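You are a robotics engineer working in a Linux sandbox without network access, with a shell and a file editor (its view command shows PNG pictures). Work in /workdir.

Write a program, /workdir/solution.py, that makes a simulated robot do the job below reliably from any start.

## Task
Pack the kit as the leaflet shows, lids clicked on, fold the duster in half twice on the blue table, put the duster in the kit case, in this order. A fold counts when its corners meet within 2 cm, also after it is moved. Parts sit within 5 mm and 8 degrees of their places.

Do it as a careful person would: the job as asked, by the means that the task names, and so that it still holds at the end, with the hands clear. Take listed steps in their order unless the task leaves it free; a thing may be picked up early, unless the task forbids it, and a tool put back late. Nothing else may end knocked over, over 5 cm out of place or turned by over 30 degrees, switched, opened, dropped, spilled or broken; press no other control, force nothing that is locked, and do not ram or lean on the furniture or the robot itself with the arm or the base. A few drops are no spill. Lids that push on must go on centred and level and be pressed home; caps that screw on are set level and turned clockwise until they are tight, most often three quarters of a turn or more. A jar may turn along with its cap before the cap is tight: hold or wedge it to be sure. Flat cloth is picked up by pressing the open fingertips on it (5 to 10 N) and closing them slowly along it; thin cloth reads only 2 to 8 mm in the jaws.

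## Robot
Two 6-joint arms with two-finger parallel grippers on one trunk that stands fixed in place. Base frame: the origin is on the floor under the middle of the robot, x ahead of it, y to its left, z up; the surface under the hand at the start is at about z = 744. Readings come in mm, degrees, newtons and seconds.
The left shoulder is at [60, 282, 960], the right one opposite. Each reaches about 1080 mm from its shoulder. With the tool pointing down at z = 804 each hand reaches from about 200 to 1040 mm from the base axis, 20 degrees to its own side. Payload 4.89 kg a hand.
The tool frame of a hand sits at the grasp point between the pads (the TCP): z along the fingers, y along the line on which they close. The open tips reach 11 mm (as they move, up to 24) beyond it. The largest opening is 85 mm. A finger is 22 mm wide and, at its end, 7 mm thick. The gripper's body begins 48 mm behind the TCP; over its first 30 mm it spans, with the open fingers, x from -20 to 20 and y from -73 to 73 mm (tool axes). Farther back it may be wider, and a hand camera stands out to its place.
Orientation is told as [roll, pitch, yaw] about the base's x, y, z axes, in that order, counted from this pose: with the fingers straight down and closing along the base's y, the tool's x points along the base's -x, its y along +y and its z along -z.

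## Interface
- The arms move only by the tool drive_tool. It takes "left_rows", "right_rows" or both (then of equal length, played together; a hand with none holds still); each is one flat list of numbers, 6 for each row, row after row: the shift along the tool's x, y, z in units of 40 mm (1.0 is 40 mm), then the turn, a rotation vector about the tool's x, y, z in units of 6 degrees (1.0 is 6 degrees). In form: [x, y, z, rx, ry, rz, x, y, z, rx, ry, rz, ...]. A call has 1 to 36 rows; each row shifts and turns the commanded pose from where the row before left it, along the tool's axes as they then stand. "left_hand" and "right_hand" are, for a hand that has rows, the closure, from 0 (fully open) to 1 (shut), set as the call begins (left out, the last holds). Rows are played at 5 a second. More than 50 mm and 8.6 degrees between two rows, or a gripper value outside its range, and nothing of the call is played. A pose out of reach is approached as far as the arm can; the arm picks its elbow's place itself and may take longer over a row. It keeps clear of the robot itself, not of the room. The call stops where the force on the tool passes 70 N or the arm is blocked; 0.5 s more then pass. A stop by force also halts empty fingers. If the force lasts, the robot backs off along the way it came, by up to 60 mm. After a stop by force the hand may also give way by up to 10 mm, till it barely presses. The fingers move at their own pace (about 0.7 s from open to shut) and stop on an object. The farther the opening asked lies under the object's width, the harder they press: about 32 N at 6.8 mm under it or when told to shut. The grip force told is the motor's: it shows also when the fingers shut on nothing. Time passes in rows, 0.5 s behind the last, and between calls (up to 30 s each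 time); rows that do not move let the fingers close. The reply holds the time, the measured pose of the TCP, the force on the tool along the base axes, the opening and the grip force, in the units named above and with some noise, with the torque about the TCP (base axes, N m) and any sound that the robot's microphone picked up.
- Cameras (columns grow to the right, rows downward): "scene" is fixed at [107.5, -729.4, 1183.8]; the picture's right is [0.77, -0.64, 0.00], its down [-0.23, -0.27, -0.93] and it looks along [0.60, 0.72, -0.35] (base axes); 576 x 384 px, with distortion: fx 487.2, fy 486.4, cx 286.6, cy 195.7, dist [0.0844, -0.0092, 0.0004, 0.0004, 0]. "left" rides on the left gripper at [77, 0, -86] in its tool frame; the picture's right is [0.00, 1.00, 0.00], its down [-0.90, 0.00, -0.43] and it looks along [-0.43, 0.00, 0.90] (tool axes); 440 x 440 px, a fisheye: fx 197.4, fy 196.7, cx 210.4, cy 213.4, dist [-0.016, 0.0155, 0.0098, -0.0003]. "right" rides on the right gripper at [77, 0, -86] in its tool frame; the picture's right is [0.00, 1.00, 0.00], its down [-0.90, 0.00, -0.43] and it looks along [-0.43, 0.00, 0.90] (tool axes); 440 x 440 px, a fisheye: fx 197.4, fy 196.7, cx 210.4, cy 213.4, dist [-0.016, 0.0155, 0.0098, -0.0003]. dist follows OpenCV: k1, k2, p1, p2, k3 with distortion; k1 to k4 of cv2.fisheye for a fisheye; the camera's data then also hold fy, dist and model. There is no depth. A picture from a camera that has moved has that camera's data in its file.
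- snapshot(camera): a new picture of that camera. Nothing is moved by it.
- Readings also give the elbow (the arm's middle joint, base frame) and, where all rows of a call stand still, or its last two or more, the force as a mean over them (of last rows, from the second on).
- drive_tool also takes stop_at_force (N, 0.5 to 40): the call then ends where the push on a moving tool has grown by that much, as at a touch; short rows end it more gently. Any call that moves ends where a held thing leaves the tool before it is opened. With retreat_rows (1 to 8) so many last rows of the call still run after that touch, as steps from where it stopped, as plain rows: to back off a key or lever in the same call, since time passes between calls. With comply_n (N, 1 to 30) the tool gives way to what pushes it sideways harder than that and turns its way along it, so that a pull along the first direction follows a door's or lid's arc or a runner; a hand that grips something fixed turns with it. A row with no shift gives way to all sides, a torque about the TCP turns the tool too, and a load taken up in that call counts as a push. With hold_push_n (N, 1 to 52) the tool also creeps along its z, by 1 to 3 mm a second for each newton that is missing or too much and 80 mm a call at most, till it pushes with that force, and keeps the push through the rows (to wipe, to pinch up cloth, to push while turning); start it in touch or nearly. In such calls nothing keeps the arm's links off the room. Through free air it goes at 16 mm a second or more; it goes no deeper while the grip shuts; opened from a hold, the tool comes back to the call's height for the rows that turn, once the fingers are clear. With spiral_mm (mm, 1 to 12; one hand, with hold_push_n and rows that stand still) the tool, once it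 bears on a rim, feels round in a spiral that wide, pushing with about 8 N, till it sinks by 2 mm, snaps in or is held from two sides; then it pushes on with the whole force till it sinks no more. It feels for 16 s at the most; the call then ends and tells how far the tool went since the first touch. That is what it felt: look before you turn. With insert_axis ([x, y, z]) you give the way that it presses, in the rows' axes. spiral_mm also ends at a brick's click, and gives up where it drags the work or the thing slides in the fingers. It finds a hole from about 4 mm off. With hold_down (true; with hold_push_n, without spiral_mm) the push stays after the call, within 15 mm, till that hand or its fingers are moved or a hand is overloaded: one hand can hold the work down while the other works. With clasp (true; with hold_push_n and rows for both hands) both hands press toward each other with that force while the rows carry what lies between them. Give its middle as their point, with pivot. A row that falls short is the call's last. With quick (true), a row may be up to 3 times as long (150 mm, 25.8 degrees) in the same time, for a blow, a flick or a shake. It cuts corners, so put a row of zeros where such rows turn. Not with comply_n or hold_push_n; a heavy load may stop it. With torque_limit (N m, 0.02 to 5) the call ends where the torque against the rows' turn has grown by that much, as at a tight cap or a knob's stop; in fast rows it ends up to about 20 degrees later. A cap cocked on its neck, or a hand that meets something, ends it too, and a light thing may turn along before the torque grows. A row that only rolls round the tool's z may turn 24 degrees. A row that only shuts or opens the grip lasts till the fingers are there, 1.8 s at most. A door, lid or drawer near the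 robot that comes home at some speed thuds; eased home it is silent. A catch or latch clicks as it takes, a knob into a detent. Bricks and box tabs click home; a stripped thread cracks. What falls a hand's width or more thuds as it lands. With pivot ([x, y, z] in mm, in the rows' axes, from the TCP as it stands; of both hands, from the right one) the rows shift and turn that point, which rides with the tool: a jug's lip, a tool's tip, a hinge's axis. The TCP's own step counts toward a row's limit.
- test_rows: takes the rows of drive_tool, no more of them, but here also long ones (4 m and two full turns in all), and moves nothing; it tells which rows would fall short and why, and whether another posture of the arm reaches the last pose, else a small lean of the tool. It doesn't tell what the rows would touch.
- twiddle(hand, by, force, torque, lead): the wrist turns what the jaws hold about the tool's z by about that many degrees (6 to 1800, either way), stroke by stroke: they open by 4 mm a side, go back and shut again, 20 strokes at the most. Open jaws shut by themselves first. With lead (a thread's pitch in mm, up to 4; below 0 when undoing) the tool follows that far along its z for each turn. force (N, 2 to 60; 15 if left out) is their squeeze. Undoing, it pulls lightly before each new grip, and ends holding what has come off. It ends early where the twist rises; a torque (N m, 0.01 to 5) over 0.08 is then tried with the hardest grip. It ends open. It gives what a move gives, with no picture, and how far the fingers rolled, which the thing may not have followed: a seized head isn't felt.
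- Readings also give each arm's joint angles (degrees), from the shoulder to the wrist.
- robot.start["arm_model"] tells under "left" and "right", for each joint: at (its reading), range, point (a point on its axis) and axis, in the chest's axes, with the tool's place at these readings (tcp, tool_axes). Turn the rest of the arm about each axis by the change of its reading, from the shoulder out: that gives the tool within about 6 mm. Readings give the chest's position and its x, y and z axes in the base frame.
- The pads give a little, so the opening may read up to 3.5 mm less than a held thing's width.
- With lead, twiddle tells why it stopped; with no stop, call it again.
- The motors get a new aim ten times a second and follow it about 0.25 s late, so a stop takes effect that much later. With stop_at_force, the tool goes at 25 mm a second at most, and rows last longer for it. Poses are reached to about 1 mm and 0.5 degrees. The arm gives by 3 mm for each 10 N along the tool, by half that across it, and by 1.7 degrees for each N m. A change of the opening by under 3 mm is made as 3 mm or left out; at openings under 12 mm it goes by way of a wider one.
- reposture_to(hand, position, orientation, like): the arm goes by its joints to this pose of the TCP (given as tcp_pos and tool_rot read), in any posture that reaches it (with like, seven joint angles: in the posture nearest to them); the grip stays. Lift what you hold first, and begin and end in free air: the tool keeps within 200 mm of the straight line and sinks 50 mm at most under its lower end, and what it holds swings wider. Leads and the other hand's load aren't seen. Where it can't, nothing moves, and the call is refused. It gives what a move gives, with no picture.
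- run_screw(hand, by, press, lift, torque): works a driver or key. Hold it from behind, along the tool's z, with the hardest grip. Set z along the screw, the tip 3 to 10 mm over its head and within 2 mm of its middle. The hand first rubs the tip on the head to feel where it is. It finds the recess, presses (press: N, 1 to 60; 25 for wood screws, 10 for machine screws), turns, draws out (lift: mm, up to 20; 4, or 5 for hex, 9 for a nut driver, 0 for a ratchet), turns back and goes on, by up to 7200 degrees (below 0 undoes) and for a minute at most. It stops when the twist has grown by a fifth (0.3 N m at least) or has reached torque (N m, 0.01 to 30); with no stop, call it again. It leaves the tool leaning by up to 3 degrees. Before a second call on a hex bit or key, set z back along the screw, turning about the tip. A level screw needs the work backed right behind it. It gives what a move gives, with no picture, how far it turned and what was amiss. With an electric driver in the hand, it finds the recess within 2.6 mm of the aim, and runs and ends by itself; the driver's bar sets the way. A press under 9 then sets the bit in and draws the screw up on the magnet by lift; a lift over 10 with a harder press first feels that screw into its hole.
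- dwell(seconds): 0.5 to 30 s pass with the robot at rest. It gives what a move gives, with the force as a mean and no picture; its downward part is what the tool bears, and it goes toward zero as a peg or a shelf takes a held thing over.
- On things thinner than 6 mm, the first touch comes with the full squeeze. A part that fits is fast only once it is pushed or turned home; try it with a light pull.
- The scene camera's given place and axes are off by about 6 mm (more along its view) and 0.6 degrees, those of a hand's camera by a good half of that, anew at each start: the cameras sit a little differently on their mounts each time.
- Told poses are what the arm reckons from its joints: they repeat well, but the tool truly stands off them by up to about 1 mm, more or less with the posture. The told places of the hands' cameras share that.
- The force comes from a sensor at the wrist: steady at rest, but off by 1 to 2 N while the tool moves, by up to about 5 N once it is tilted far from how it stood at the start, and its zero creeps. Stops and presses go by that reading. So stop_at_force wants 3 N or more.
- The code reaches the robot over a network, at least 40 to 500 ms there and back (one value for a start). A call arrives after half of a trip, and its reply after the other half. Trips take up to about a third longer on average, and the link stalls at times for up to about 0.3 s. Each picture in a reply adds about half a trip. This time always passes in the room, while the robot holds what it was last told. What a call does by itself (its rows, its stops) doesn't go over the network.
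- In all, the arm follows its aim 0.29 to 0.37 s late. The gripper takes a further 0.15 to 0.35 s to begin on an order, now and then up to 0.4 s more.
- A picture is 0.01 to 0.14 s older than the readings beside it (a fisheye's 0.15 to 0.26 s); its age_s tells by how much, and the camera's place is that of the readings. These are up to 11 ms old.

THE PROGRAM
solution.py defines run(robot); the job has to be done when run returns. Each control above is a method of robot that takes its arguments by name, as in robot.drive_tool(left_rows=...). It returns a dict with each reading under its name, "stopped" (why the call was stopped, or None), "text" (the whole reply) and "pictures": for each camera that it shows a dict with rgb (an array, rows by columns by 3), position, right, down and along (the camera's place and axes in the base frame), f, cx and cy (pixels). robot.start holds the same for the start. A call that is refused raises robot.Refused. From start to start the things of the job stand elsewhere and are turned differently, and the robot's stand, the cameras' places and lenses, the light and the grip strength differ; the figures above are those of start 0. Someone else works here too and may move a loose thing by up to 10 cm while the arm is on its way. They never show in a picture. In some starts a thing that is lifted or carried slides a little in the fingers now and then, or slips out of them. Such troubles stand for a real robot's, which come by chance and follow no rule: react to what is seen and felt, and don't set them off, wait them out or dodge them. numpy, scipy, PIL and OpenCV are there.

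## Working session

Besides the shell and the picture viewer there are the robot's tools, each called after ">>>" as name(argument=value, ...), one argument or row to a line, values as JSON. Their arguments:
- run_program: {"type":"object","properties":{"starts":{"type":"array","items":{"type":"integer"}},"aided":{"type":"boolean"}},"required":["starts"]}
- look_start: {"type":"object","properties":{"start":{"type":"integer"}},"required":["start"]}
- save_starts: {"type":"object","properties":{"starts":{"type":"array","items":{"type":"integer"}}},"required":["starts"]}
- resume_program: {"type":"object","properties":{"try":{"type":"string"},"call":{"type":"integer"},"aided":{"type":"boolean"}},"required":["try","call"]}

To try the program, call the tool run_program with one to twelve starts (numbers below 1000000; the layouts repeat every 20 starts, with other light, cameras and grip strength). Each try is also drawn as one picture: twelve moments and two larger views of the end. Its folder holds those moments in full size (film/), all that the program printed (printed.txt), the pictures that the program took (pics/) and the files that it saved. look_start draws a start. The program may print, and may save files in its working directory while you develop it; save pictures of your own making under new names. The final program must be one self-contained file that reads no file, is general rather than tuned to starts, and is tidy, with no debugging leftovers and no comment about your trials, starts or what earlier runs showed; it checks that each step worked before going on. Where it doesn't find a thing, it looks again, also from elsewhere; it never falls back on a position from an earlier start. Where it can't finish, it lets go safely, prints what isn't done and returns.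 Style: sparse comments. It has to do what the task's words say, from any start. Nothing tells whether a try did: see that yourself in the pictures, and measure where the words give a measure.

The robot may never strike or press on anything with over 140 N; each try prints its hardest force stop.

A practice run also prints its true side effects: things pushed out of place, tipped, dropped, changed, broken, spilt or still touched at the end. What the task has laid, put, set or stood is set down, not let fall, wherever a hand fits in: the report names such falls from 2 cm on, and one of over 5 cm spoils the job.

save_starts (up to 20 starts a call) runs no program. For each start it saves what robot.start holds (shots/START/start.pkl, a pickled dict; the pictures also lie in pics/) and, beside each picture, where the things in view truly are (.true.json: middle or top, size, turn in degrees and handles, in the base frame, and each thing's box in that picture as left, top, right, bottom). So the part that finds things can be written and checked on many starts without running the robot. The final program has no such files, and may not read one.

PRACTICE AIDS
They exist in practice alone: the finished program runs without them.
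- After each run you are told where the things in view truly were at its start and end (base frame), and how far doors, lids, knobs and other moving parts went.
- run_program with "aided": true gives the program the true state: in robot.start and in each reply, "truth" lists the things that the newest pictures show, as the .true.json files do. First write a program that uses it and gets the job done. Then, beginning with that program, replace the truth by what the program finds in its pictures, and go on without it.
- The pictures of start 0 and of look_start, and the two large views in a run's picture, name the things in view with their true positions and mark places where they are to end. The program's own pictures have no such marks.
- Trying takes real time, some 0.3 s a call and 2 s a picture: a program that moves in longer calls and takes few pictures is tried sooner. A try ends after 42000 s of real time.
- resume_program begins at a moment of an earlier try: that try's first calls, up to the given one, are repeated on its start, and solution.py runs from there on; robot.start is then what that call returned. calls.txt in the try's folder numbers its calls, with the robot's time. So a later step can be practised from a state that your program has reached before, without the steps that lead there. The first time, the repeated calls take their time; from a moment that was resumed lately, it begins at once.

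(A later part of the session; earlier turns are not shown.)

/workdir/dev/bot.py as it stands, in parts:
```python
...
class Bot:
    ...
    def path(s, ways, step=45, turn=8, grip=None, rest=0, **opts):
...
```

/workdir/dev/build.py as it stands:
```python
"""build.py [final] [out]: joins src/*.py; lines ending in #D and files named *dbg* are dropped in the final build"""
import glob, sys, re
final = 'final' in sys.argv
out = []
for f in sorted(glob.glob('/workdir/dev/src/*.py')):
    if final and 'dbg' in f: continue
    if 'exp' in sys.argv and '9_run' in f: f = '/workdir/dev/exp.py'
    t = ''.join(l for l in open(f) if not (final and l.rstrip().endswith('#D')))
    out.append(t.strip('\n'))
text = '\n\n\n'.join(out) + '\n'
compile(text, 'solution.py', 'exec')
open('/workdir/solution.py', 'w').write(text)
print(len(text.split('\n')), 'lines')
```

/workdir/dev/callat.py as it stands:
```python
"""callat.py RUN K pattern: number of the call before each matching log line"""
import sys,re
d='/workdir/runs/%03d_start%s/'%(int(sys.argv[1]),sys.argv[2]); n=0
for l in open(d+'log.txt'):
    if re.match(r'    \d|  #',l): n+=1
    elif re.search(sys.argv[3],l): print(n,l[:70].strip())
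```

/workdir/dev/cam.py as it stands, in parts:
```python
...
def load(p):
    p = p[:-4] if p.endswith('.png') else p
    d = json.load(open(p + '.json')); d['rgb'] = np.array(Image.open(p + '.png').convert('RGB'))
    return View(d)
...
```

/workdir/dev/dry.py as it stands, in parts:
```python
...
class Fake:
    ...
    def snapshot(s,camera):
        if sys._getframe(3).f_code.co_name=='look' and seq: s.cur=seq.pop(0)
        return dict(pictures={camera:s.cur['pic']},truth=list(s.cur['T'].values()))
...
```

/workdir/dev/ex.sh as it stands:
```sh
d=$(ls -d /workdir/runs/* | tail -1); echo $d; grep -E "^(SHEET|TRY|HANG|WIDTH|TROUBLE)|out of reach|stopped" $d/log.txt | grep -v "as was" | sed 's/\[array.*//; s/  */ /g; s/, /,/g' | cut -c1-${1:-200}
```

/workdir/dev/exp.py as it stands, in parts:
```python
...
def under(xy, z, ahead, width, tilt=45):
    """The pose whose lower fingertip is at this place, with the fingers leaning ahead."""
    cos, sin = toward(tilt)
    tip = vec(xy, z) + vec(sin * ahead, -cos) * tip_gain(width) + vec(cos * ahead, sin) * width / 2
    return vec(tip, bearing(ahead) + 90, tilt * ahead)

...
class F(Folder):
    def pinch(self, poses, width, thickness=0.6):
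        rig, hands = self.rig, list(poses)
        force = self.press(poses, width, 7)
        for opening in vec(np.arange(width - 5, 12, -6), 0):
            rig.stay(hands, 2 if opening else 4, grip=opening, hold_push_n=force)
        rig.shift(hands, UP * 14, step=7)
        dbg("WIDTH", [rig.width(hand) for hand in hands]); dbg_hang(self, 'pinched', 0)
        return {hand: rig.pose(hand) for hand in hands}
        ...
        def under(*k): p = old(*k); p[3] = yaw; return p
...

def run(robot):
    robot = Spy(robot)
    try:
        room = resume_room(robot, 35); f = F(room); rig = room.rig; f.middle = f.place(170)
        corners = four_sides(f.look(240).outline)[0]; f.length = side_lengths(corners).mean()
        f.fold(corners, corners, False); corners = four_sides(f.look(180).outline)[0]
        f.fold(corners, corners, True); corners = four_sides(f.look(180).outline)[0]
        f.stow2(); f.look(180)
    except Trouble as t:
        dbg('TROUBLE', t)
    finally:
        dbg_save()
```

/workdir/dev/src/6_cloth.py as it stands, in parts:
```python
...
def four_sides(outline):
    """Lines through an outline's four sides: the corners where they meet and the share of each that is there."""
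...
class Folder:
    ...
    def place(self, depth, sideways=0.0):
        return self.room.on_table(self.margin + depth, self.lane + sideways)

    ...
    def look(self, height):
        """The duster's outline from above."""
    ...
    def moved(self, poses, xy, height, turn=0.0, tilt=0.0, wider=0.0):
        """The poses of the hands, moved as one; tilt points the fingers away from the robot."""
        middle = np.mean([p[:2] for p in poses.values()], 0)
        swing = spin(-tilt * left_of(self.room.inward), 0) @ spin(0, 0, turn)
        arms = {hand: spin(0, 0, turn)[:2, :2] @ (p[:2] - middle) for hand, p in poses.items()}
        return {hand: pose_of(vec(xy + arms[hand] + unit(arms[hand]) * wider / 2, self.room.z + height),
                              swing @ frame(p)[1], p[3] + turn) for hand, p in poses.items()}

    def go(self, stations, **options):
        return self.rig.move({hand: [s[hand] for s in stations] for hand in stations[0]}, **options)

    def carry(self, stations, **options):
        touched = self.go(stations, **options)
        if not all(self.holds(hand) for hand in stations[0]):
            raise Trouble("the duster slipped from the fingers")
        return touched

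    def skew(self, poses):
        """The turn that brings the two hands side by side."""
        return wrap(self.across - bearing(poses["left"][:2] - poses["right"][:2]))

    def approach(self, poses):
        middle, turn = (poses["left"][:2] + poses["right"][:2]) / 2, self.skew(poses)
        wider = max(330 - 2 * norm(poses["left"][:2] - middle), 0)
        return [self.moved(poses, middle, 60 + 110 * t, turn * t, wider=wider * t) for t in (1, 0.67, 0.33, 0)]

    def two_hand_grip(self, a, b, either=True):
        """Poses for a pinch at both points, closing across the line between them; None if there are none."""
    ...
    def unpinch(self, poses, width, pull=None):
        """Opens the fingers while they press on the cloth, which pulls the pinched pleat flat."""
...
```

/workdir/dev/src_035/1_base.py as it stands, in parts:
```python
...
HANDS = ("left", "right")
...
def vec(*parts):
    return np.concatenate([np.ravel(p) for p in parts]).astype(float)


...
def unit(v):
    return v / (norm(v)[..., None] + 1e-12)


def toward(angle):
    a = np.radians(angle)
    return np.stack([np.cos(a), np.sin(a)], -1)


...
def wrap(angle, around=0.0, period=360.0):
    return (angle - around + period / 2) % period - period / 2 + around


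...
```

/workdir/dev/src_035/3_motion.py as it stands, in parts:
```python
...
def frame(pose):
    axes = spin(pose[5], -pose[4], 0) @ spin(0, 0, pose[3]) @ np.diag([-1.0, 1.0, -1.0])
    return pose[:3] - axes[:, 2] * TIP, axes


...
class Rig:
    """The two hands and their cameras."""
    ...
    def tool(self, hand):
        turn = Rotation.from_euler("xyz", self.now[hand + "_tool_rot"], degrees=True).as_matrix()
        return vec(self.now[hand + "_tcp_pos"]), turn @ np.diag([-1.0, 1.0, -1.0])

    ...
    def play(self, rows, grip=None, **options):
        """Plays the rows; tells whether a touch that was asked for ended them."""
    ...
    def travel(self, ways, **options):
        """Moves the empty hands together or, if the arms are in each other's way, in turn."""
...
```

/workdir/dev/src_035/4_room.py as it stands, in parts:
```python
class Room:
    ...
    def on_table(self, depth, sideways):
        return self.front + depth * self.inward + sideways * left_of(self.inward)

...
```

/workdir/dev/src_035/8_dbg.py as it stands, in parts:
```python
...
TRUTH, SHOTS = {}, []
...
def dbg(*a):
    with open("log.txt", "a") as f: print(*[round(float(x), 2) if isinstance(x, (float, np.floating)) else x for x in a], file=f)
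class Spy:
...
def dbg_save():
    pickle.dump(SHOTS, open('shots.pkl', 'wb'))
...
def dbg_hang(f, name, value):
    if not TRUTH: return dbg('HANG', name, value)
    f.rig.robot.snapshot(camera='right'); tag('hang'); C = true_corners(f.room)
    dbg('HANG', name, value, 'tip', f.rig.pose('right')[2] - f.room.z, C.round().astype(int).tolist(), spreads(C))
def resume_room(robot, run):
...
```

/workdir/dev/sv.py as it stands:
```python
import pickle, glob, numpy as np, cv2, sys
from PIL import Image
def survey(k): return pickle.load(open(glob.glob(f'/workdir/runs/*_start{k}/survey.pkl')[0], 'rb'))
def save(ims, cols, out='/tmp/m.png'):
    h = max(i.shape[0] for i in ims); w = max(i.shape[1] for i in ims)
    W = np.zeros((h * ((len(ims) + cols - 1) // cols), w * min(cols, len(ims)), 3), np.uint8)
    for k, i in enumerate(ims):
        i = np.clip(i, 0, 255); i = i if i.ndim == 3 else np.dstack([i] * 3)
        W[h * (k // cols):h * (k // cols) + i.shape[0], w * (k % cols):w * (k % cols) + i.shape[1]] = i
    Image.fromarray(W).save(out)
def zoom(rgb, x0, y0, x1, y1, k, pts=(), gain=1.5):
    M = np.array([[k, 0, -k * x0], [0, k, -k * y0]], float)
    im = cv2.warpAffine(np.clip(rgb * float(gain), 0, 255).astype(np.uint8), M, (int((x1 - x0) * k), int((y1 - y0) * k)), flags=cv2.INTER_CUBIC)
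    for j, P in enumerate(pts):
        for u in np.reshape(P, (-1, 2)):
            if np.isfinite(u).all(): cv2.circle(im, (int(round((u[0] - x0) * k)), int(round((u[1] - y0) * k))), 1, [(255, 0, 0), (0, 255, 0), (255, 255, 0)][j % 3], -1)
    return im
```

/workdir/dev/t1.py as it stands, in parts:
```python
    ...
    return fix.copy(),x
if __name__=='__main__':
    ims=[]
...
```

View /tmp/m.png

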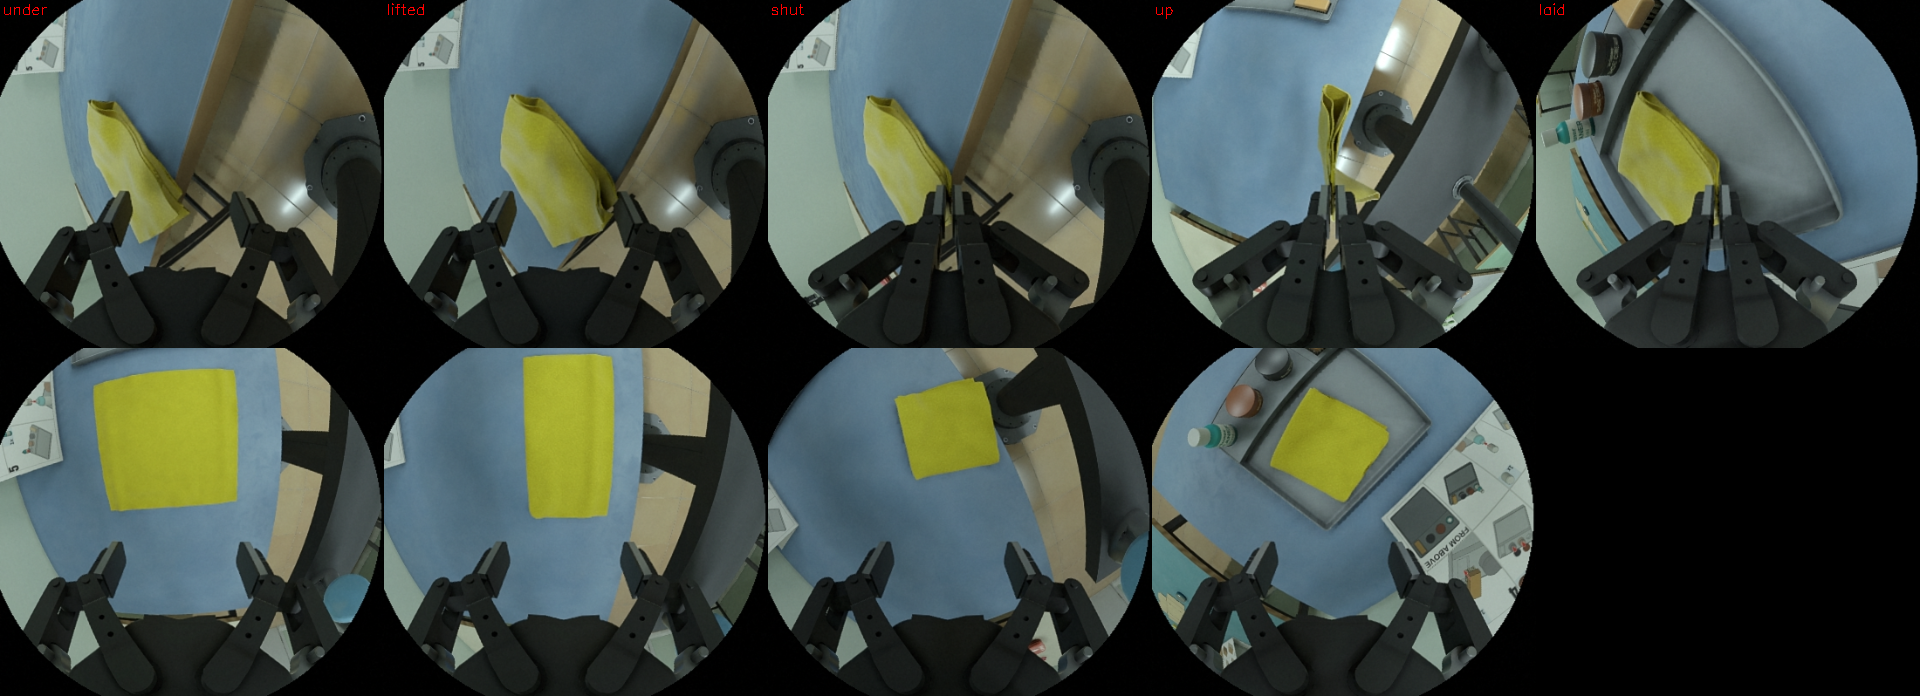

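```bash
cd /workdir
cp dev/exp.py dev/exp042.py; cd dev; python3 - <<'E'
import glob,cv2,numpy as np
from sv import save
ims=[]
for k in (60,62,63,64,65,66,67,68,69,70,71):
    fs=sorted(glob.glob(f'/workdir/runs/035_start{k}/top*.png'))[:8]
    for f in fs:
        im=cv2.resize(cv2.imread(f)[...,::-1],None,fx=.4,fy=.4,interpolation=cv2.INTER_AREA); cv2.putText(im,str(k)+'/'+f[-6:-4],(2,12),0,.45,(255,255,255)); ims.append(im)
    while len(ims)%8: ims.append(0*im)
save(ims,8)
E
```

```text
(no output)
```

View /tmp/m.png

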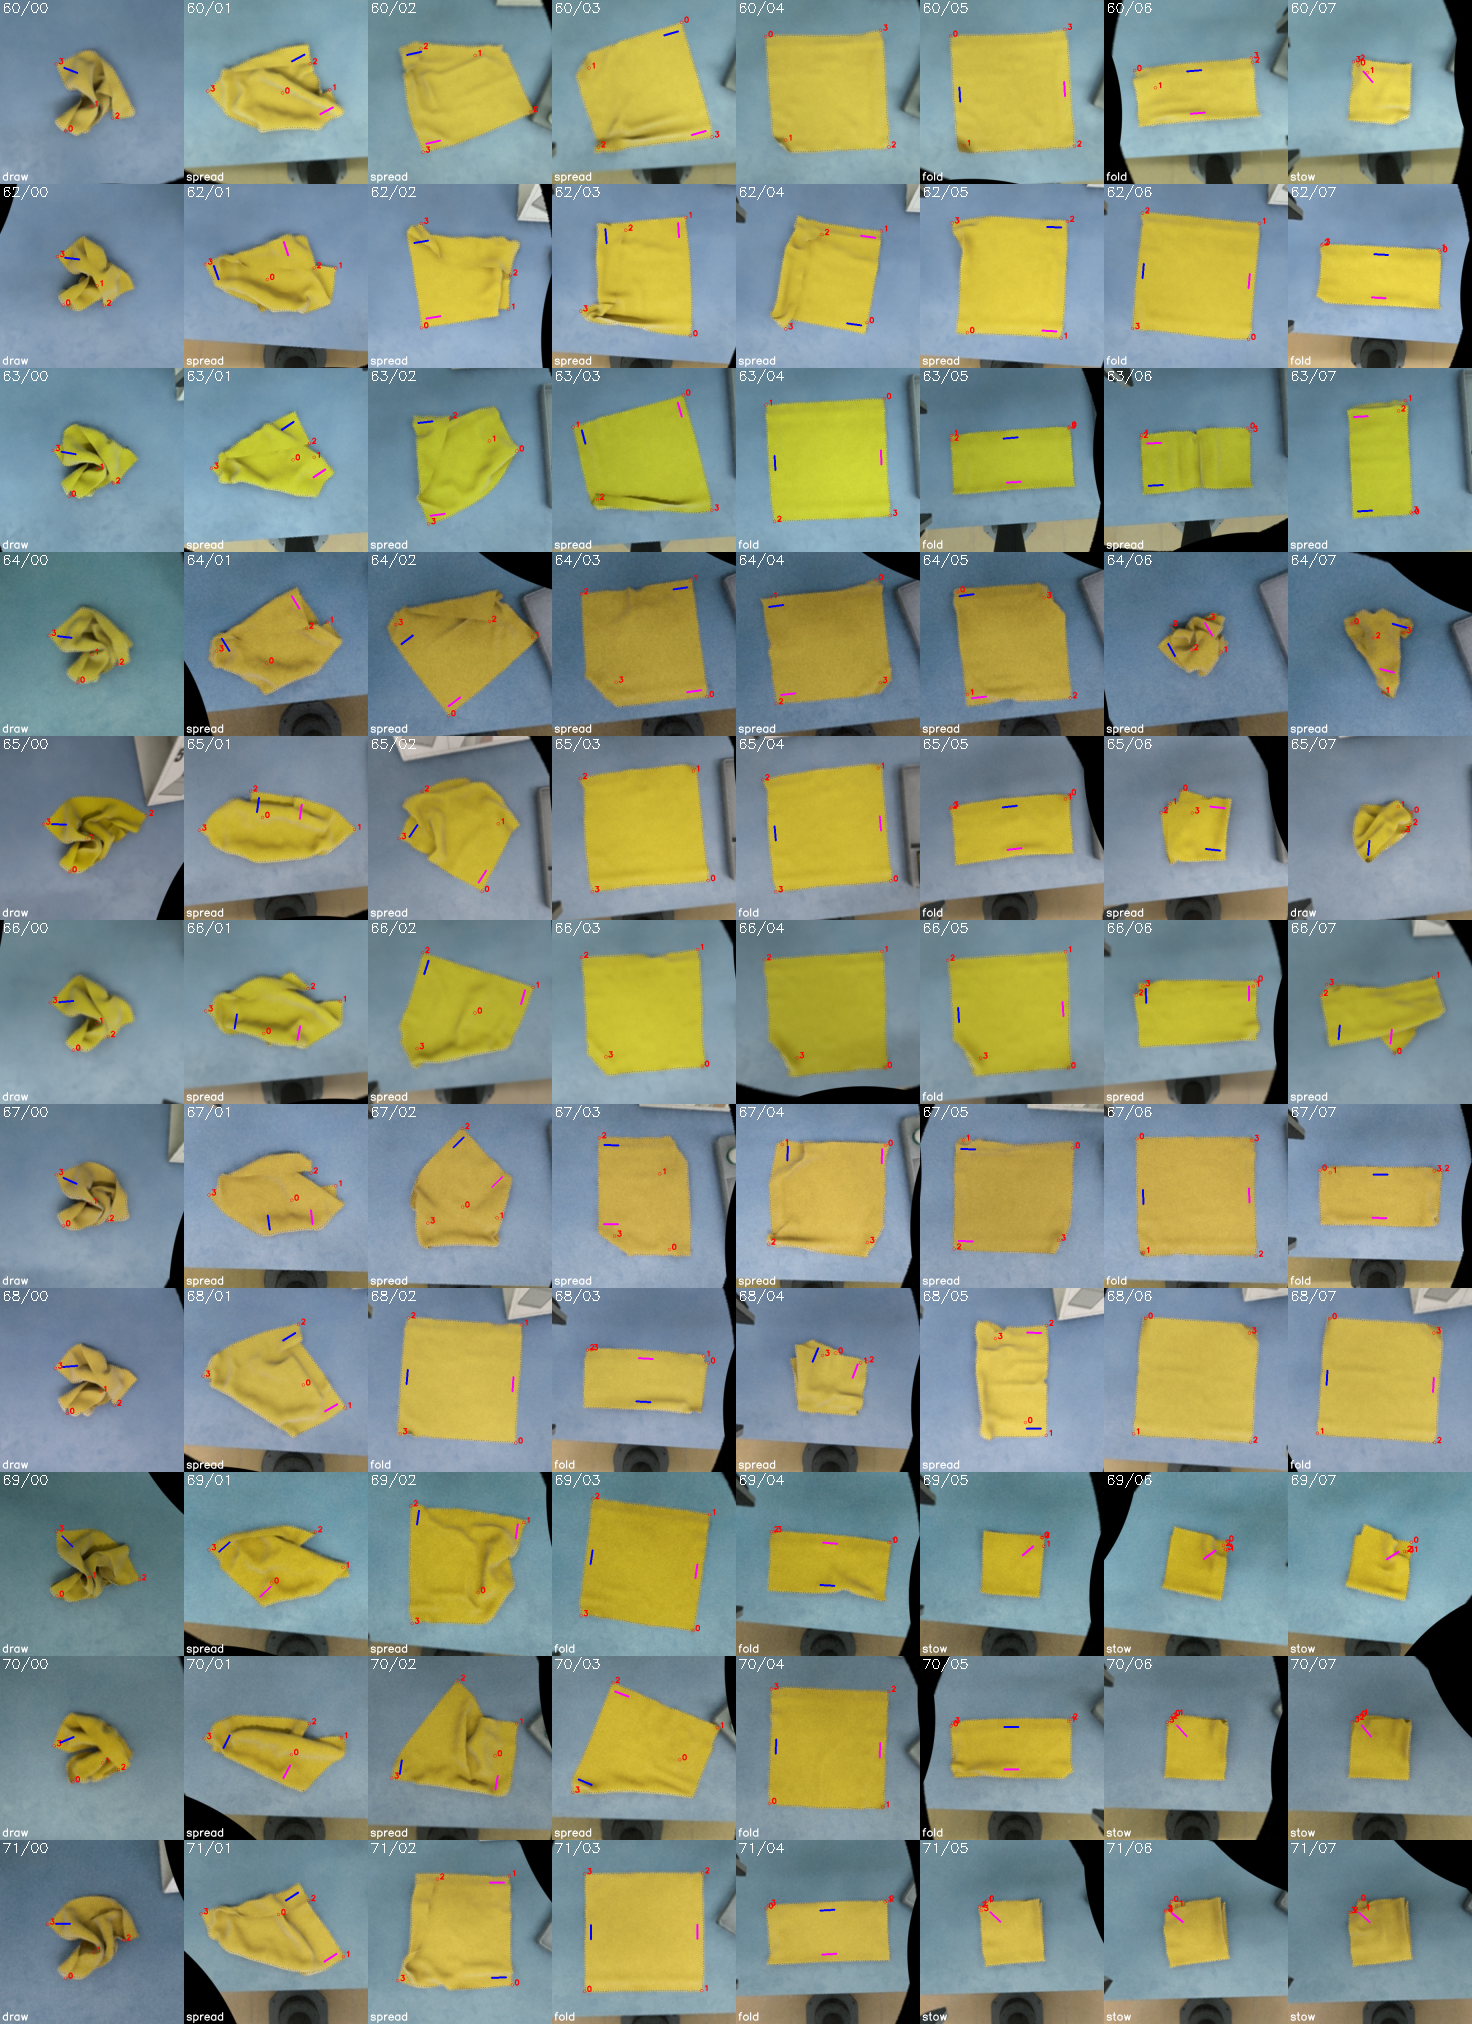

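```bash
cd /workdir && python3 dev/callat.py 35 66 "SHEET [2-5] " ; python3 dev/callat.py 35 60 "SHEET [2-5] "; grep -E "^SHEET [3]" runs/035_start66/log.txt; grep -B6 -A6 "TROUBLE duster" runs/035_start64/log.txt | cut -c1-250 | head -30; grep -B3 -A2 "TROUBLE duster" runs/035_start63/log.txt runs/035_start65/log.txt -h | cut -c1-250 | head -30
```

```text
210 SHEET 2 True 62209 [[180, 37, 1], [231, -113, 7], [342, 154, 1], [105,
234 SHEET 3 True 82559 [[105, -71, 12], [397, -86, 3], [403, 205, 1], [150
241 SHEET 4 False 82226 [[55, -23, 12], [345, -41, 2], [350, 254, 1], [99,
243 SHEET 5 True 81181 [[55, -23, 12], [345, -41, 2], [350, 254, 1], [99,
201 SHEET 2 True 64031 [[217, -72, 16], [366, 59, 1], [391, 193, 8], [133,
227 SHEET 3 True 76216 [[361, 25, 5], [261, 264, 26], [62, 252, 29], [70,
253 SHEET 4 True 82440 [[401, 260, 2], [139, 226, 30], [106, -30, 1], [399
260 SHEET 5 True 83818 [[386, 273, 2], [112, 256, 31], [93, -19, 1], [386,
SHEET 3 True 82559 [[105, -71, 12], [397, -86, 3], [403, 205, 1], [150, 166, 2]] 10:292 20:406 21:290 30:242 31:353 32:256 0.97
    752.2 hold_push=8.03 l [843.0, 251.5, 764.2] [0.3, -0.3, 7.0] F[-2.1, 0.3, 8.4] w42.9 r [587.2, 220.9, 764.4] [0.1, -0.1, 7.0] F[-2.3, 1.1, 8.5] w43.1
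    758.9 hold_push=8.03 left_hand=1.00 right_han=1.00 l [843.6, 251.0, 766.7] [-0.1, -0.3, 7.1] F[-2.1, 0.6, 7.6] w3.3 r [587.4, 220.8, 766.8] [-0.1, -0.2, 6.8] F[0.1, 1.6, 7.7] w4.8
    760.4 l [842.7, 251.4, 775.7] [-0.1, -0.2, 7.1] F[-0.6, 0.6, -0.1] w2.9 r [586.9, 220.2, 777.8] [-0.3, 0.0, 6.8] F[-1.0, 1.1, 0.8] w4.4
WIDTH [2.9, 4.4] [array([ 0.44,  0.31, 12.24,  0.17,  0.21, -0.07]), array([-0.19,  0.04, 14.34, -0.13,  0.04, -0.3 ])]
    765.3 l [732.0, 265.5, 1094.5] [-0.4, -0.5, 96.6] F[-0.1, 0.5, -0.2] w2.9 r [762.0, 10.6, 1093.1] [-0.2, 0.0, 96.6] F[-1.1, 1.6, 1.0] w4.0
    767.4 stop_at_f=4.00 l [729.1, 290.8, 1093.1] [-0.3, -0.4, 96.6] F[0.2, -0.3, -0.1] w2.9 r [764.5, -13.1, 1092.9] [-0.3, 0.0, 96.5] F[-0.4, 1.9, 1.2] w0.0 stopped in row 7 (right hand): the held thing left the tool; the commanded pose is now the 
TROUBLE duster stopped in row 7 (right hand): the held thing left the tool; the commanded pose is now the measured one
    768.4 r [764.4, -12.9, 1092.6] [-0.3, 0.0, 96.5] F[-0.6, 1.9, 1.1] w0.0
    771.9 r [626.7, -299.5, 983.4] [0.3, 0.0, -0.1] F[-0.7, 1.4, 1.2] w0.0
    776.6 l [756.0, 139.9, 789.2] [-0.3, -0.4, 96.6] F[-0.6, 0.7, 0.8] w2.9
    778.9 left_hand=0.41 right_han=0.41 l [756.0, 140.0, 789.4] [-0.3, -0.4, 96.6] F[-0.4, 0.4, 0.2] w49.5 r [626.7, -299.6, 983.2] [0.2, 0.0, 0.0] F[-0.7, 1.7, 1.7] w49.5
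    780.4 l [755.4, 139.7, 913.4] [-0.3, -0.4, 96.6] F[-0.5, -0.1, -0.4] w49.9 r [626.7, -299.5, 983.1] [0.2, 0.0, 0.0] F[-0.7, 1.5, 1.4] w49.5
    784.4 left_hand=0.00 right_han=0.00 l [656.5, 500.8, 983.5] [-0.2, 0.1, 0.2] F[-0.6, 0.3, -0.5] w84.7 r [786.0, 60.6, 1002.4] [0.1, -0.4, -69.9] F[-0.9, 1.2, 1.0] w85.1
    637.8 hold_push=8.27 l [537.6, 1.2, 765.9] [0.0, -16.2, -176.0] F[1.5, -0.1, 8.1] w50.0 r [414.3, -7.1, 764.8] [0.1, -16.3, 4.2] F[-0.3, -0.3, 9.3] w50.8
    641.4 hold_push=8.27 left_hand=1.00 right_han=1.00 l [537.7, 1.1, 768.4] [0.2, -16.3, -176.0] F[-1.8, -1.2, 8.1] w0.0 r [415.5, -7.5, 768.1] [0.6, -16.5, 3.8] F[0.8, -0.7, 14.3] w2.0
    642.8 l [537.5, 1.1, 779.0] [0.1, -16.4, -175.9] F[-0.6, -0.4, 0.9] w0.0 r [414.2, -7.9, 777.0] [0.6, -16.3, 3.9] F[0.1, 0.6, -0.6] w2.0 stopped in row 3 (left hand): the held thing left the tool; the commanded pose is now the measured one
TROUBLE duster stopped in row 3 (left hand): the held thing left the tool; the commanded pose is now the measured one
    644.8 left_hand=0.41 right_han=0.41 l [537.4, 1.1, 779.1] [0.1, -16.4, -175.9] F[-0.6, -0.5, 0.8] w50.0 r [414.3, -7.9, 777.2] [0.6, -16.3, 3.8] F[0.5, 0.4, -0.9] w50.4
    646.4 l [536.8, 0.7, 914.1] [0.1, -16.3, -175.9] F[-0.2, -1.0, 0.9] w50.0 r [413.9, -8.2, 913.8] [0.6, -16.3, 3.8] F[0.4, 0.7, -0.9] w50.4
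--
WIDTH [8.1, 6.4] [array([ 1.87, -0.48, 15.96, -0.1 ,  0.15,  0.05]), array([-1.37, -0.41, 17.19,  0.19, -0.34, -0.02])]
    778.1 l [722.4, 62.3, 1084.7] [-0.2, -16.9, -83.4] F[1.6, -1.0, 0.1] w6.0 r [734.2, -54.1, 1085.4] [0.0, -16.7, 96.6] F[-1.0, 0.7, 1.1] w6.0
    779.6 stop_at_f=4.00 l [721.3, 77.2, 1085.8] [0.0, -15.2, -83.7] F[1.5, -0.7, 0.6] w0.0 r [735.8, -68.3, 1085.8] [-0.1, -15.3, 96.6] F[-0.9, 0.6, -0.3] w6.0 stopped in row 4 (left hand): the held thing left the tool; the commanded pose is now the
TROUBLE duster stopped in row 4 (left hand): the held thing left the tool; the commanded pose is now the measured one
    780.8 l [721.3, 77.0, 1085.8] [0.0, -15.1, -83.7] F[1.4, -0.7, 0.4] w0.0
    783.9 l [608.0, 445.5, 976.9] [-0.2, 0.1, 0.2] F[0.8, 0.2, 0.3] w0.0
```

```bash
cd /workdir && python3 - <<'E'
t=open('dev/exp042.py').read()
i=t.index('def run(robot)')
t=t[:i]+'''def run(robot):
    robot = Spy(robot)
    try:
        room = resume_room(robot, 35); f = F(room); rig = room.rig; f.middle = f.place(170)
        corners = four_sides(f.look(240).outline)[0]
        far = corners[np.argsort(corners @ room.inward)[2:]]; inw = unit(corners.mean(0) - far.mean(0))
        poses = f.two_hand_grip(*(far + unit(far.mean(0) - far) * 16 + 30 * inw))
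        f.go(f.approach(poses), grip=W); poses = f.pinch(poses, W); turn = f.skew(poses)
        f.carry([f.moved(poses, f.place(220), 330, turn)], step=30, rest=8)
        def note(name):
            dbg_hang(f, name, 0); r = robot.robot.snapshot(camera='scene'); cv2.imwrite('s_%02d_%s.png' % (len(SHOTS), name), r['pictures']['scene']['rgb'][..., ::-1])
        note('hang')
        def shake(offsets):
            d = np.diff(vec(0, offsets, 0, 0, 0, 0, 0, 0, 0, 0, 0, 0))
            rig.play({h: np.array([vec(vec(room.inward * x, 0) @ rig.tool(h)[1] / 40, 0, 0, 0) for x in d]) for h in HANDS}, quick=True)
        shake([40, -40] * 4 + [25, -15]); note('a80')
        shake([74, -74] * 4 + [50, -30, 15]); note('a148')
        shake([70, 0, -70, 0] * 3 + [35]); note('slow70')
        shake([-70, -140, 0, 140, 0, -140, 0, 140, 0, -70]); note('slow140')
        f.carry([f.moved(poses, room.on_table(-35, f.lane), 330, turn)], step=25, rest=5)
        f.carry([f.moved(poses, room.on_table(d, f.lane), h, turn) for d, h in ((-35, 120), (40, 60))], step=18, rest=2); note('draped')
        f.carry([f.moved(poses, room.on_table(d, f.lane), h, turn) for d, h in ((160, 30),)], step=18, rest=2); note('w160')
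        for d in (190, 220, 250, 330):
            f.carry([f.moved(poses, room.on_table(d, f.lane), 25, turn)], step=10, rest=2); note('w%d' % d)
        f.unpinch(f.moved(poses, room.on_table(330, f.lane), 0, turn), W, 24 * room.inward)
        f.middle = room.on_table(200, f.lane); f.look(240)
    except Trouble as t:
        dbg('TROUBLE', t)
    finally:
        dbg_save()
'''
open('dev/exp.py','w').write(t)
E
python3 dev/build.py exp && python3 dev/dry.py 35 66 3 4
```

```text
1592 lines
73
    618.2 left_hand=
```

>>> resume_program(
  try="035_start66",
  call=234,
  aided=true,
)

```text
start 66: the program ran to its end; ended at 619 s after 61 calls; force stops 0; side effects: none; picture: runs/043_start66/film.png
truly, at the start (base frame, mm): kit case middle [736.0, -411.0, 753.0], turned -15.0 degrees; cleaner bottle middle [554.0, 195.0, 788.0], turned 93.0 degrees; suede brush middle [692.0, 367.0, 757.0], turned -170.0 degrees; brown cream jar middle [692.0, -157.0, 761.0], turned -114.0 degrees; black cream jar middle [554.0, -20.0, 761.0], turned -108.0 degrees; bottle cap middle [480.0, 231.0, 752.0], turned 124.0 degrees; brown jar lid middle [587.0, 303.0, 747.0], turned 95.0 degrees; black jar lid middle [646.0, 43.0, 747.0], turned 107.0 degrees; duster middle [791.0, 165.0, 761.0], its own corners [[713.0, 216.0, 742.0], [781.0, 158.0, 741.0], [747.0, 129.0, 757.0], [832.0, 274.0, 741.0]], 25% lying open; blue table top [805.0, -45.0, 741.0], turned -85.0 degrees; kit case top [724.0, -456.0, 745.0], turned -15.0 degrees; kit leaflet middle [1042.0, -261.0, 868.0], turned -87.0 degrees
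truly, at the end (base frame, mm): kit case middle [736.0, -411.0, 753.0], turned -15.0 degrees; cleaner bottle middle [662.0, -287.0, 798.0], turned 37.0 degrees; suede brush middle [861.0, -343.0, 767.0], turned -16.0 degrees; brown cream jar middle [726.0, -305.0, 771.0], turned -121.0 degrees; black cream jar middle [794.0, -325.0, 771.0], turned -150.0 degrees; bottle cap middle [662.0, -287.0, 838.0], turned 63.0 degrees; brown jar lid middle [726.0, -305.0, 789.0], turned -9.0 degrees; black jar lid middle [794.0, -325.0, 789.0], turned 64.0 degrees; duster middle [672.0, 4.0, 742.0], its own corners [[537.0, -153.0, 749.0], [831.0, -127.0, 743.0], [808.0, 163.0, 741.0], [515.0, 132.0, 741.0]], 99% lying open; blue table top [805.0, -45.0, 741.0], turned -85.0 degrees; kit case top [724.0, -456.0, 745.0], turned -15.0 degrees
```

```bash
cd /workdir; bash dev/ex.sh | cut -c1-200 | tail -40; cd dev; python3 - <<'E'
import glob,cv2
from sv import save
d='/workdir/runs/043_start66/'
ims=[cv2.resize(cv2.imread(f)[20:250,200:430,::-1],(380,380),interpolation=cv2.INTER_CUBIC) for f in sorted(glob.glob(d+'s_*.png'))[:8]]+[cv2.resize(cv2.imread(f)[...,::-1],(380,380)) for f in sorted(glob.glob(d+'top*.png'))]
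save(ims,5)
E
```

```text
/workdir/runs/043_start66
SHEET 0 True 82763 [[105,-71,12],[397,-86,3],[403,205,1],[150,166,2]] 10:292 20:406 21:290 30:242 31:353 32:256 0.97
WIDTH [2.4,2.4]
HANG pinched 0 tip 11.14 [[118,-71,12],[374,-86,1],[384,206,1],[166,168,2]] 10:256 20:383 21:291 30:243 31:328 32:221
HANG hang 0 tip 330.54 [[261,-79,79],[281,-85,318],[277,205,316],[277,191,90]] 10:239 20:370 21:290 30:270 31:358 32:226
HANG a80 0 tip 330.64 [[263,-86,78],[281,-86,319],[277,205,316],[275,192,86]] 10:241 20:376 21:291 30:278 31:363 32:230
HANG a148 0 tip 329.84 [[256,-86,78],[281,-86,318],[277,204,315],[275,192,86]] 10:241 20:375 21:290 30:279 31:362 32:229
HANG slow70 0 tip 330.04 [[285,-88,78],[281,-86,319],[277,204,316],[286,192,86]] 10:241 20:376 21:290 30:280 31:363 32:230
 574.6 quick=1.00 l [837.6,146.3,1094.2] [-0.3,0.1,-84.7] F[-0.3,0.1,-0.2] w2.4 r [837.8,-113.2,1094.1] [0.0,0.0,95.4] F[0.6,-0.4,0.6] w2.4 right hand out of reach,approached as far as the arm can: ro
HANG slow140 0 tip 329.74 [[422,-89,80],[397,-87,318],[416,205,316],[451,190,89]] 10:239 20:376 21:292 30:281 31:363 32:230
HANG draped 0 tip 60.04 [[-7,-85,-180],[49,-88,49],[47,205,47],[8,192,-171]] 10:235 20:372 21:292 30:278 31:358 32:221
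HANG w160 0 tip 29.84 [[-10,-85,-87],[169,-85,18],[166,205,16],[9,193,-79]] 10:207 20:354 21:290 30:279 31:335 32:184
HANG w190 0 tip 24.64 [[-20,-87,-54],[200,-86,13],[197,205,11],[3,193,-53]] 10:229 20:370 21:291 30:281 31:348 32:205
HANG w220 0 tip 24.54 [[-19,-87,-21],[230,-86,13],[227,206,12],[-15,198,-23]] 10:251 20:383 21:291 30:285 31:377 32:244
HANG w250 0 tip 25.14 [[1,-88,9],[259,-86,14],[257,206,11],[2,198,1]] 10:258 20:389 21:292 30:286 31:383 32:255
HANG w330 0 tip 25.24 [[82,-87,9],[340,-86,14],[337,206,12],[82,199,1]] 10:258 20:388 21:291 30:286 31:383 32:255
SHEET 1 True 85037 [[84,-86,9],[379,-86,3],[382,205,1],[88,200,1]] 10:295 20:416 21:290 30:285 31:408 32:294 0.99
```

View /tmp/m.png

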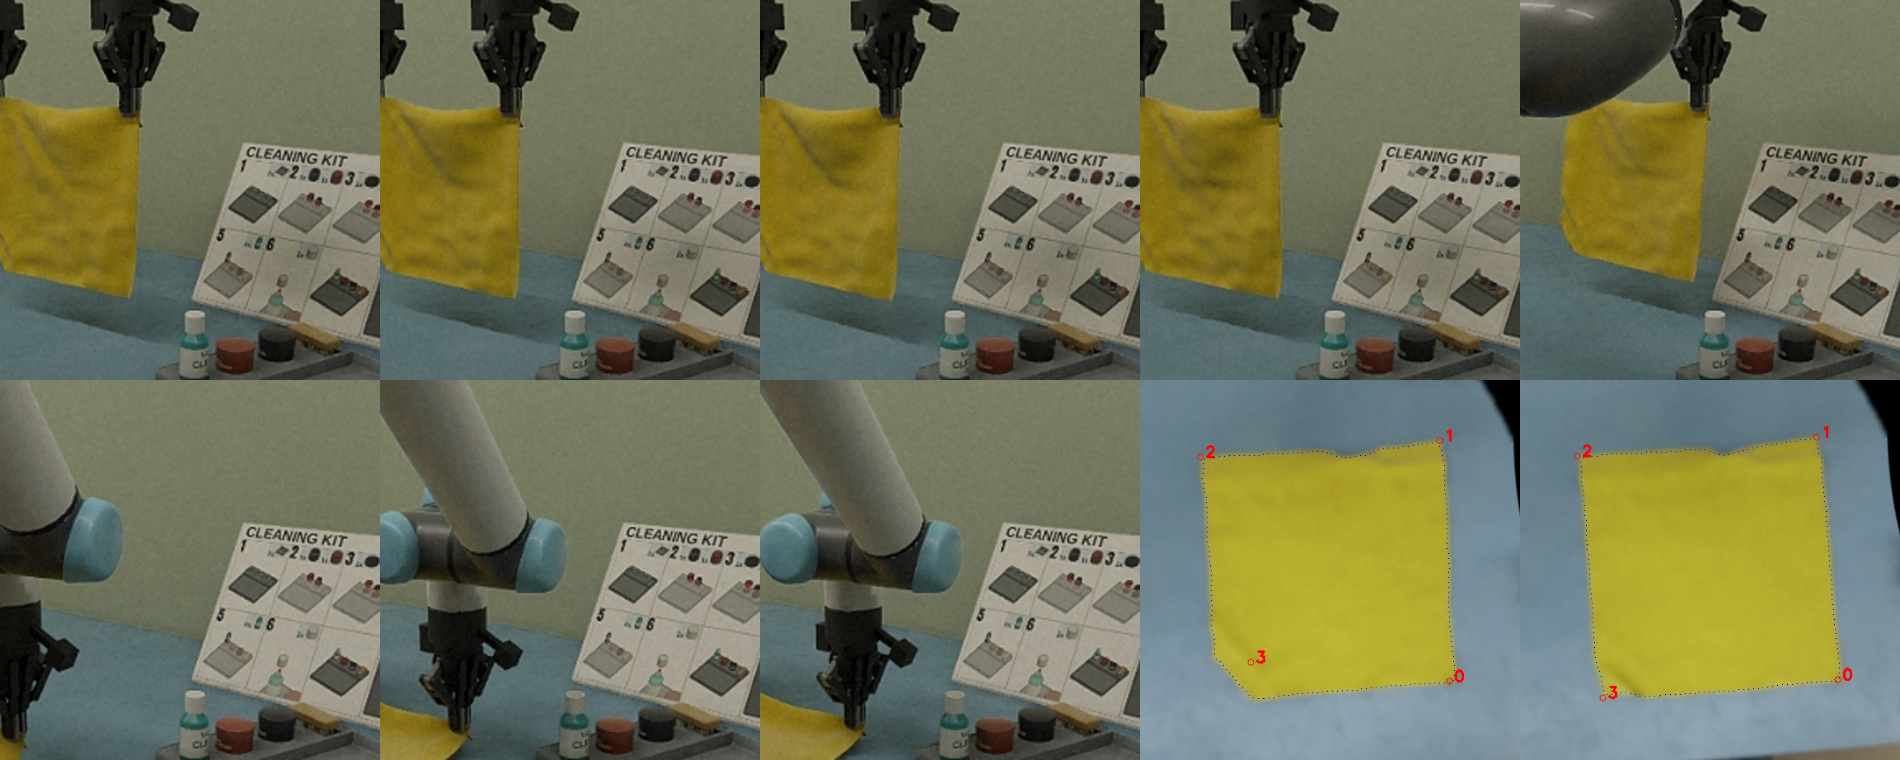

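```bash
cd /workdir
cp dev/exp.py dev/exp043.py; python3 - <<'E'
t=open('dev/exp042.py').read()
i=t.index('def run(robot)')
t=t[:i]+'''def run(robot):
    rig = Rig(robot); R = np.random.default_rng(int(abs(rig.now['right_tcp_pos'][1]) * 10)); out = []
    rig.travel({'left': vec(430, 640, 1050, 0, 0, 0), 'right': vec(430, 0, 950, 50, 0, 0)})
    p0, a0 = rig.tool('right')
    for n in range(700):
        if n % 2:
            az = R.uniform(-80, 80); pose = under(vec(R.uniform(170, 380), R.uniform(-150, 280)), 744 - 20, toward(az), 76, R.uniform(30, 50))
            if R.random() < .3: pose[3] -= 180
        else:
            pose = vec(R.uniform(180, 400), R.uniform(-380, 150), 744 + R.uniform(20, 330), R.choice([90, 65, 115, -90, 0]), R.uniform(-40, 10), R.uniform(-20, 20))
        pose[3] = wrap(pose[3], 50)
        way = [frame(p) for p in np.linspace(rig.pose('right'), pose, 7)]
        rows = [vec((q - p) @ a / 40, Rotation.from_matrix(a.T @ b).as_rotvec(degrees=True) / 6) for (p, a), (q, b) in zip(way, way[1:])]
        r = robot.test_rows(right_rows=np.ravel(rows).tolist()); out.append((pose, r['text']))
    pickle.dump((out, {k: v for k, v in robot.start.items() if k != 'pictures'}), open('reach.pkl', 'wb'))
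'''
open('dev/exp.py','w').write(t)
E
python3 dev/build.py exp
```

```text
1577 lines
```

>>> run_program(
  starts=[1,3],
  aided=true,
)

```text
start 1: the program ran to its end; ended at 216 s after 701 calls; force stops 0; side effects: none; picture: runs/044_start1/film.png
truly, at the start (base frame, mm): kit case middle [505.0, -304.0, 755.0], turned -7.0 degrees; cleaner bottle middle [279.0, 344.0, 792.0], turned -115.0 degrees; suede brush middle [378.0, 441.0, 760.0], turned 18.0 degrees; brown cream jar middle [420.0, 230.0, 764.0], turned 57.0 degrees; black cream jar middle [583.0, 37.0, 764.0], turned -106.0 degrees; bottle cap middle [406.0, 552.0, 755.0], turned -115.0 degrees; brown jar lid middle [310.0, -22.0, 749.0], turned 93.0 degrees; black jar lid middle [431.0, -18.0, 749.0], turned 61.0 degrees; duster middle [544.0, 387.0, 764.0], its own corners [[471.0, 454.0, 746.0], [528.0, 376.0, 743.0], [500.0, 349.0, 780.0], [600.0, 489.0, 743.0]], 28% lying open; blue table top [592.0, 63.0, 743.0], turned -93.0 degrees; kit case top [499.0, -352.0, 747.0], turned -7.0 degrees; kit leaflet middle [813.0, -101.0, 869.0], turned -89.0 degrees
truly, at the end (base frame, mm): kit case middle [505.0, -304.0, 755.0], turned -7.0 degrees; cleaner bottle middle [279.0, 344.0, 792.0], turned -115.0 degrees; suede brush middle [378.0, 441.0, 760.0], turned 18.0 degrees; brown cream jar middle [420.0, 230.0, 764.0], turned 57.0 degrees; black cream jar middle [583.0, 37.0, 764.0], turned -106.0 degrees; bottle cap middle [406.0, 552.0, 755.0], turned -115.0 degrees; brown jar lid middle [310.0, -22.0, 749.0], turned 93.0 degrees; black jar lid middle [431.0, -18.0, 749.0], turned 61.0 degrees; duster middle [544.0, 387.0, 764.0], its own corners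 [[471.0, 454.0, 746.0], [528.0, 376.0, 743.0], [500.0, 349.0, 780.0], [600.0, 489.0, 743.0]], 28% lying open; blue table top [592.0, 63.0, 743.0], turned -93.0 degrees; kit case top [499.0, -352.0, 747.0], turned -7.0 degrees; kit leaflet middle [813.0, -101.0, 869.0], turned -89.0 degrees

start 3: the program ran to its end; ended at 50 s after 701 calls; force stops 0; side effects: none; picture: runs/044_start3/film.png
truly, at the start (base frame, mm): kit case middle [630.0, -339.0, 753.0], turned 95.0 degrees; cleaner bottle middle [429.0, 44.0, 789.0], turned -155.0 degrees; suede brush middle [381.0, 329.0, 758.0], turned 108.0 degrees; brown cream jar middle [456.0, -87.0, 761.0], turned -97.0 degrees; black cream jar middle [603.0, 330.0, 761.0], turned 163.0 degrees; bottle cap middle [402.0, 228.0, 753.0], turned 24.0 degrees; brown jar lid middle [618.0, 1.0, 747.0], turned 149.0 degrees; black jar lid middle [674.0, -97.0, 747.0], turned 130.0 degrees; duster middle [660.0, 234.0, 761.0], its own corners [[582.0, 294.0, 747.0], [650.0, 224.0, 742.0], [615.0, 183.0, 764.0], [696.0, 334.0, 742.0]], 26% lying open; blue table top [680.0, -60.0, 741.0], turned -86.0 degrees; kit case top [677.0, -336.0, 745.0], turned 95.0 degrees; kit leaflet middle [927.0, -169.0, 868.0], turned -86.0 degrees
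truly, at the end (base frame, mm): kit case middle [630.0, -339.0, 753.0], turned 95.0 degrees; cleaner bottle middle [429.0, 44.0, 789.0], turned -155.0 degrees; suede brush middle [381.0, 329.0, 758.0], turned 108.0 degrees; brown cream jar middle [456.0, -87.0, 761.0], turned -97.0 degrees; black cream jar middle [603.0, 330.0, 761.0], turned 163.0 degrees; bottle cap middle [402.0, 228.0, 753.0], turned 24.0 degrees; brown jar lid middle [618.0, 1.0, 747.0], turned 149.0 degrees; black jar lid middle [674.0, -97.0, 747.0], turned 130.0 degrees; duster middle [660.0, 234.0, 761.0], its own corners [[582.0, 294.0, 747.0], [650.0, 224.0, 742.0], [615.0, 183.0, 764.0], [696.0, 334.0, 742.0]], 26% lying open; blue table top [680.0, -60.0, 741.0], turned -86.0 degrees; kit case top [677.0, -336.0, 745.0], turned 95.0 degrees
```

```bash
cd /workdir && cat > dev/reach.py <<'E'
import sys; sys.path[:0]=['/workdir']
from solution import *
import re, collections
D=[]
for k in (1,3):
    o,st=pickle.load(open('/workdir/runs/044_start%d/reach.pkl'%k,'rb')); D+=o
if __name__=='__main__':
    c=collections.Counter(re.sub(r'-?\d+(\.\d+)?','#',t)[:330] for p,t in D)
    for t,n in c.most_common(12): print(n,t)
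    print(st['arm_model']['right'])
E
python3 dev/reach.py
```

```text
1044 every row is in reach
127 right hand would fall short: row # (row #: the arm would meet the robot's body; short by # mm and # degrees; no clear posture reaches the last pose from here; it does with the tool turned by [#, #, #] degrees about the base axes)
56 right hand would fall short: row # (row #: the arm would meet the robot's body; short by # mm and # degrees; no clear posture reaches the last pose from here)
46 right hand would fall short: row #, # (row #: the arm would meet the robot's body; short by # mm and # degrees; no clear posture reaches the last pose from here)
42 right hand would fall short: row # (row #: the arm would meet the other arm; short by # mm and # degrees; no clear posture reaches the last pose from here; it does with the tool turned by [#, #, #] degrees about the base axes)
41 right hand would fall short: row #, # (row #: the arm would meet the other arm; short by # mm and # degrees; no clear posture reaches the last pose from here; it does with the tool turned by [#, #, #] degrees about the base axes)
16 right hand would fall short: row #, # (row #: the arm would meet the other arm; short by # mm and # degrees; no clear posture reaches the last pose from here)
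14 right hand would fall short: row #, #, # (row #: the arm would meet the other arm; short by # mm and # degrees; no clear posture reaches the last pose from here)
5 right hand would fall short: row # (row #: joint # at its end (# is at the shoulder); short by # mm and # degrees; another posture of the arm reaches the last pose)
3 right hand would fall short: row # (row #: the arm would meet the robot's body; short by # mm and # degrees; another posture of the arm reaches the last pose)
2 right hand would fall short: row # (row #: joint # at its end (# is at the shoulder); short by # mm and # degrees; no clear posture reaches the last pose from here; it does with the tool turned by [#, #, #] degrees about the base axes)
2 right hand would fall short: row #, # (row #: the arm would meet the robot's body; short by # mm and # degrees; another posture of the arm reaches the last pose)
{'at': [3.38, 9.16, 0.0, 98.24, 107.49, 90.02, 3.43], 'range': [[-170.0, 170.0], [-95.0, 112.0], [0.0, 0.0], [2.0, 164.0], [-66.0, 273.0], [-170.0, 170.0], [-175.0, 175.0]], 'point': [[60.0, -420.0, 0.0], [51.9, -282.2, 0.0], [51.9, -282.2, 0.0], [127.2, -409.0, 419.6], [500.6, -387.0, 302.3], [493.1, -260.2, 302.3], [593.0, -254.3, 202.5]], 'axis': [[0.0, 0.0, 1.0], [-0.0589, 0.9983, 0.0], [0.0, 0.0, 0.0], [-0.0589, 0.9983, 0.0], [0.0589, -0.9983, 0.0], [-0.9983, -0.0589, -0.0014], [0.0014, -0.0002, -1.0]], 'slides': [False, False, False, False, False, False, False], 'tcp': [593.3, -254.4, 60.4], 'tool_axes': [[-1.0, 0.0009, -0.0014], [0.0009, 1.0, -0.0002], [0.0014, -0.0002, -1.0]]}
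```

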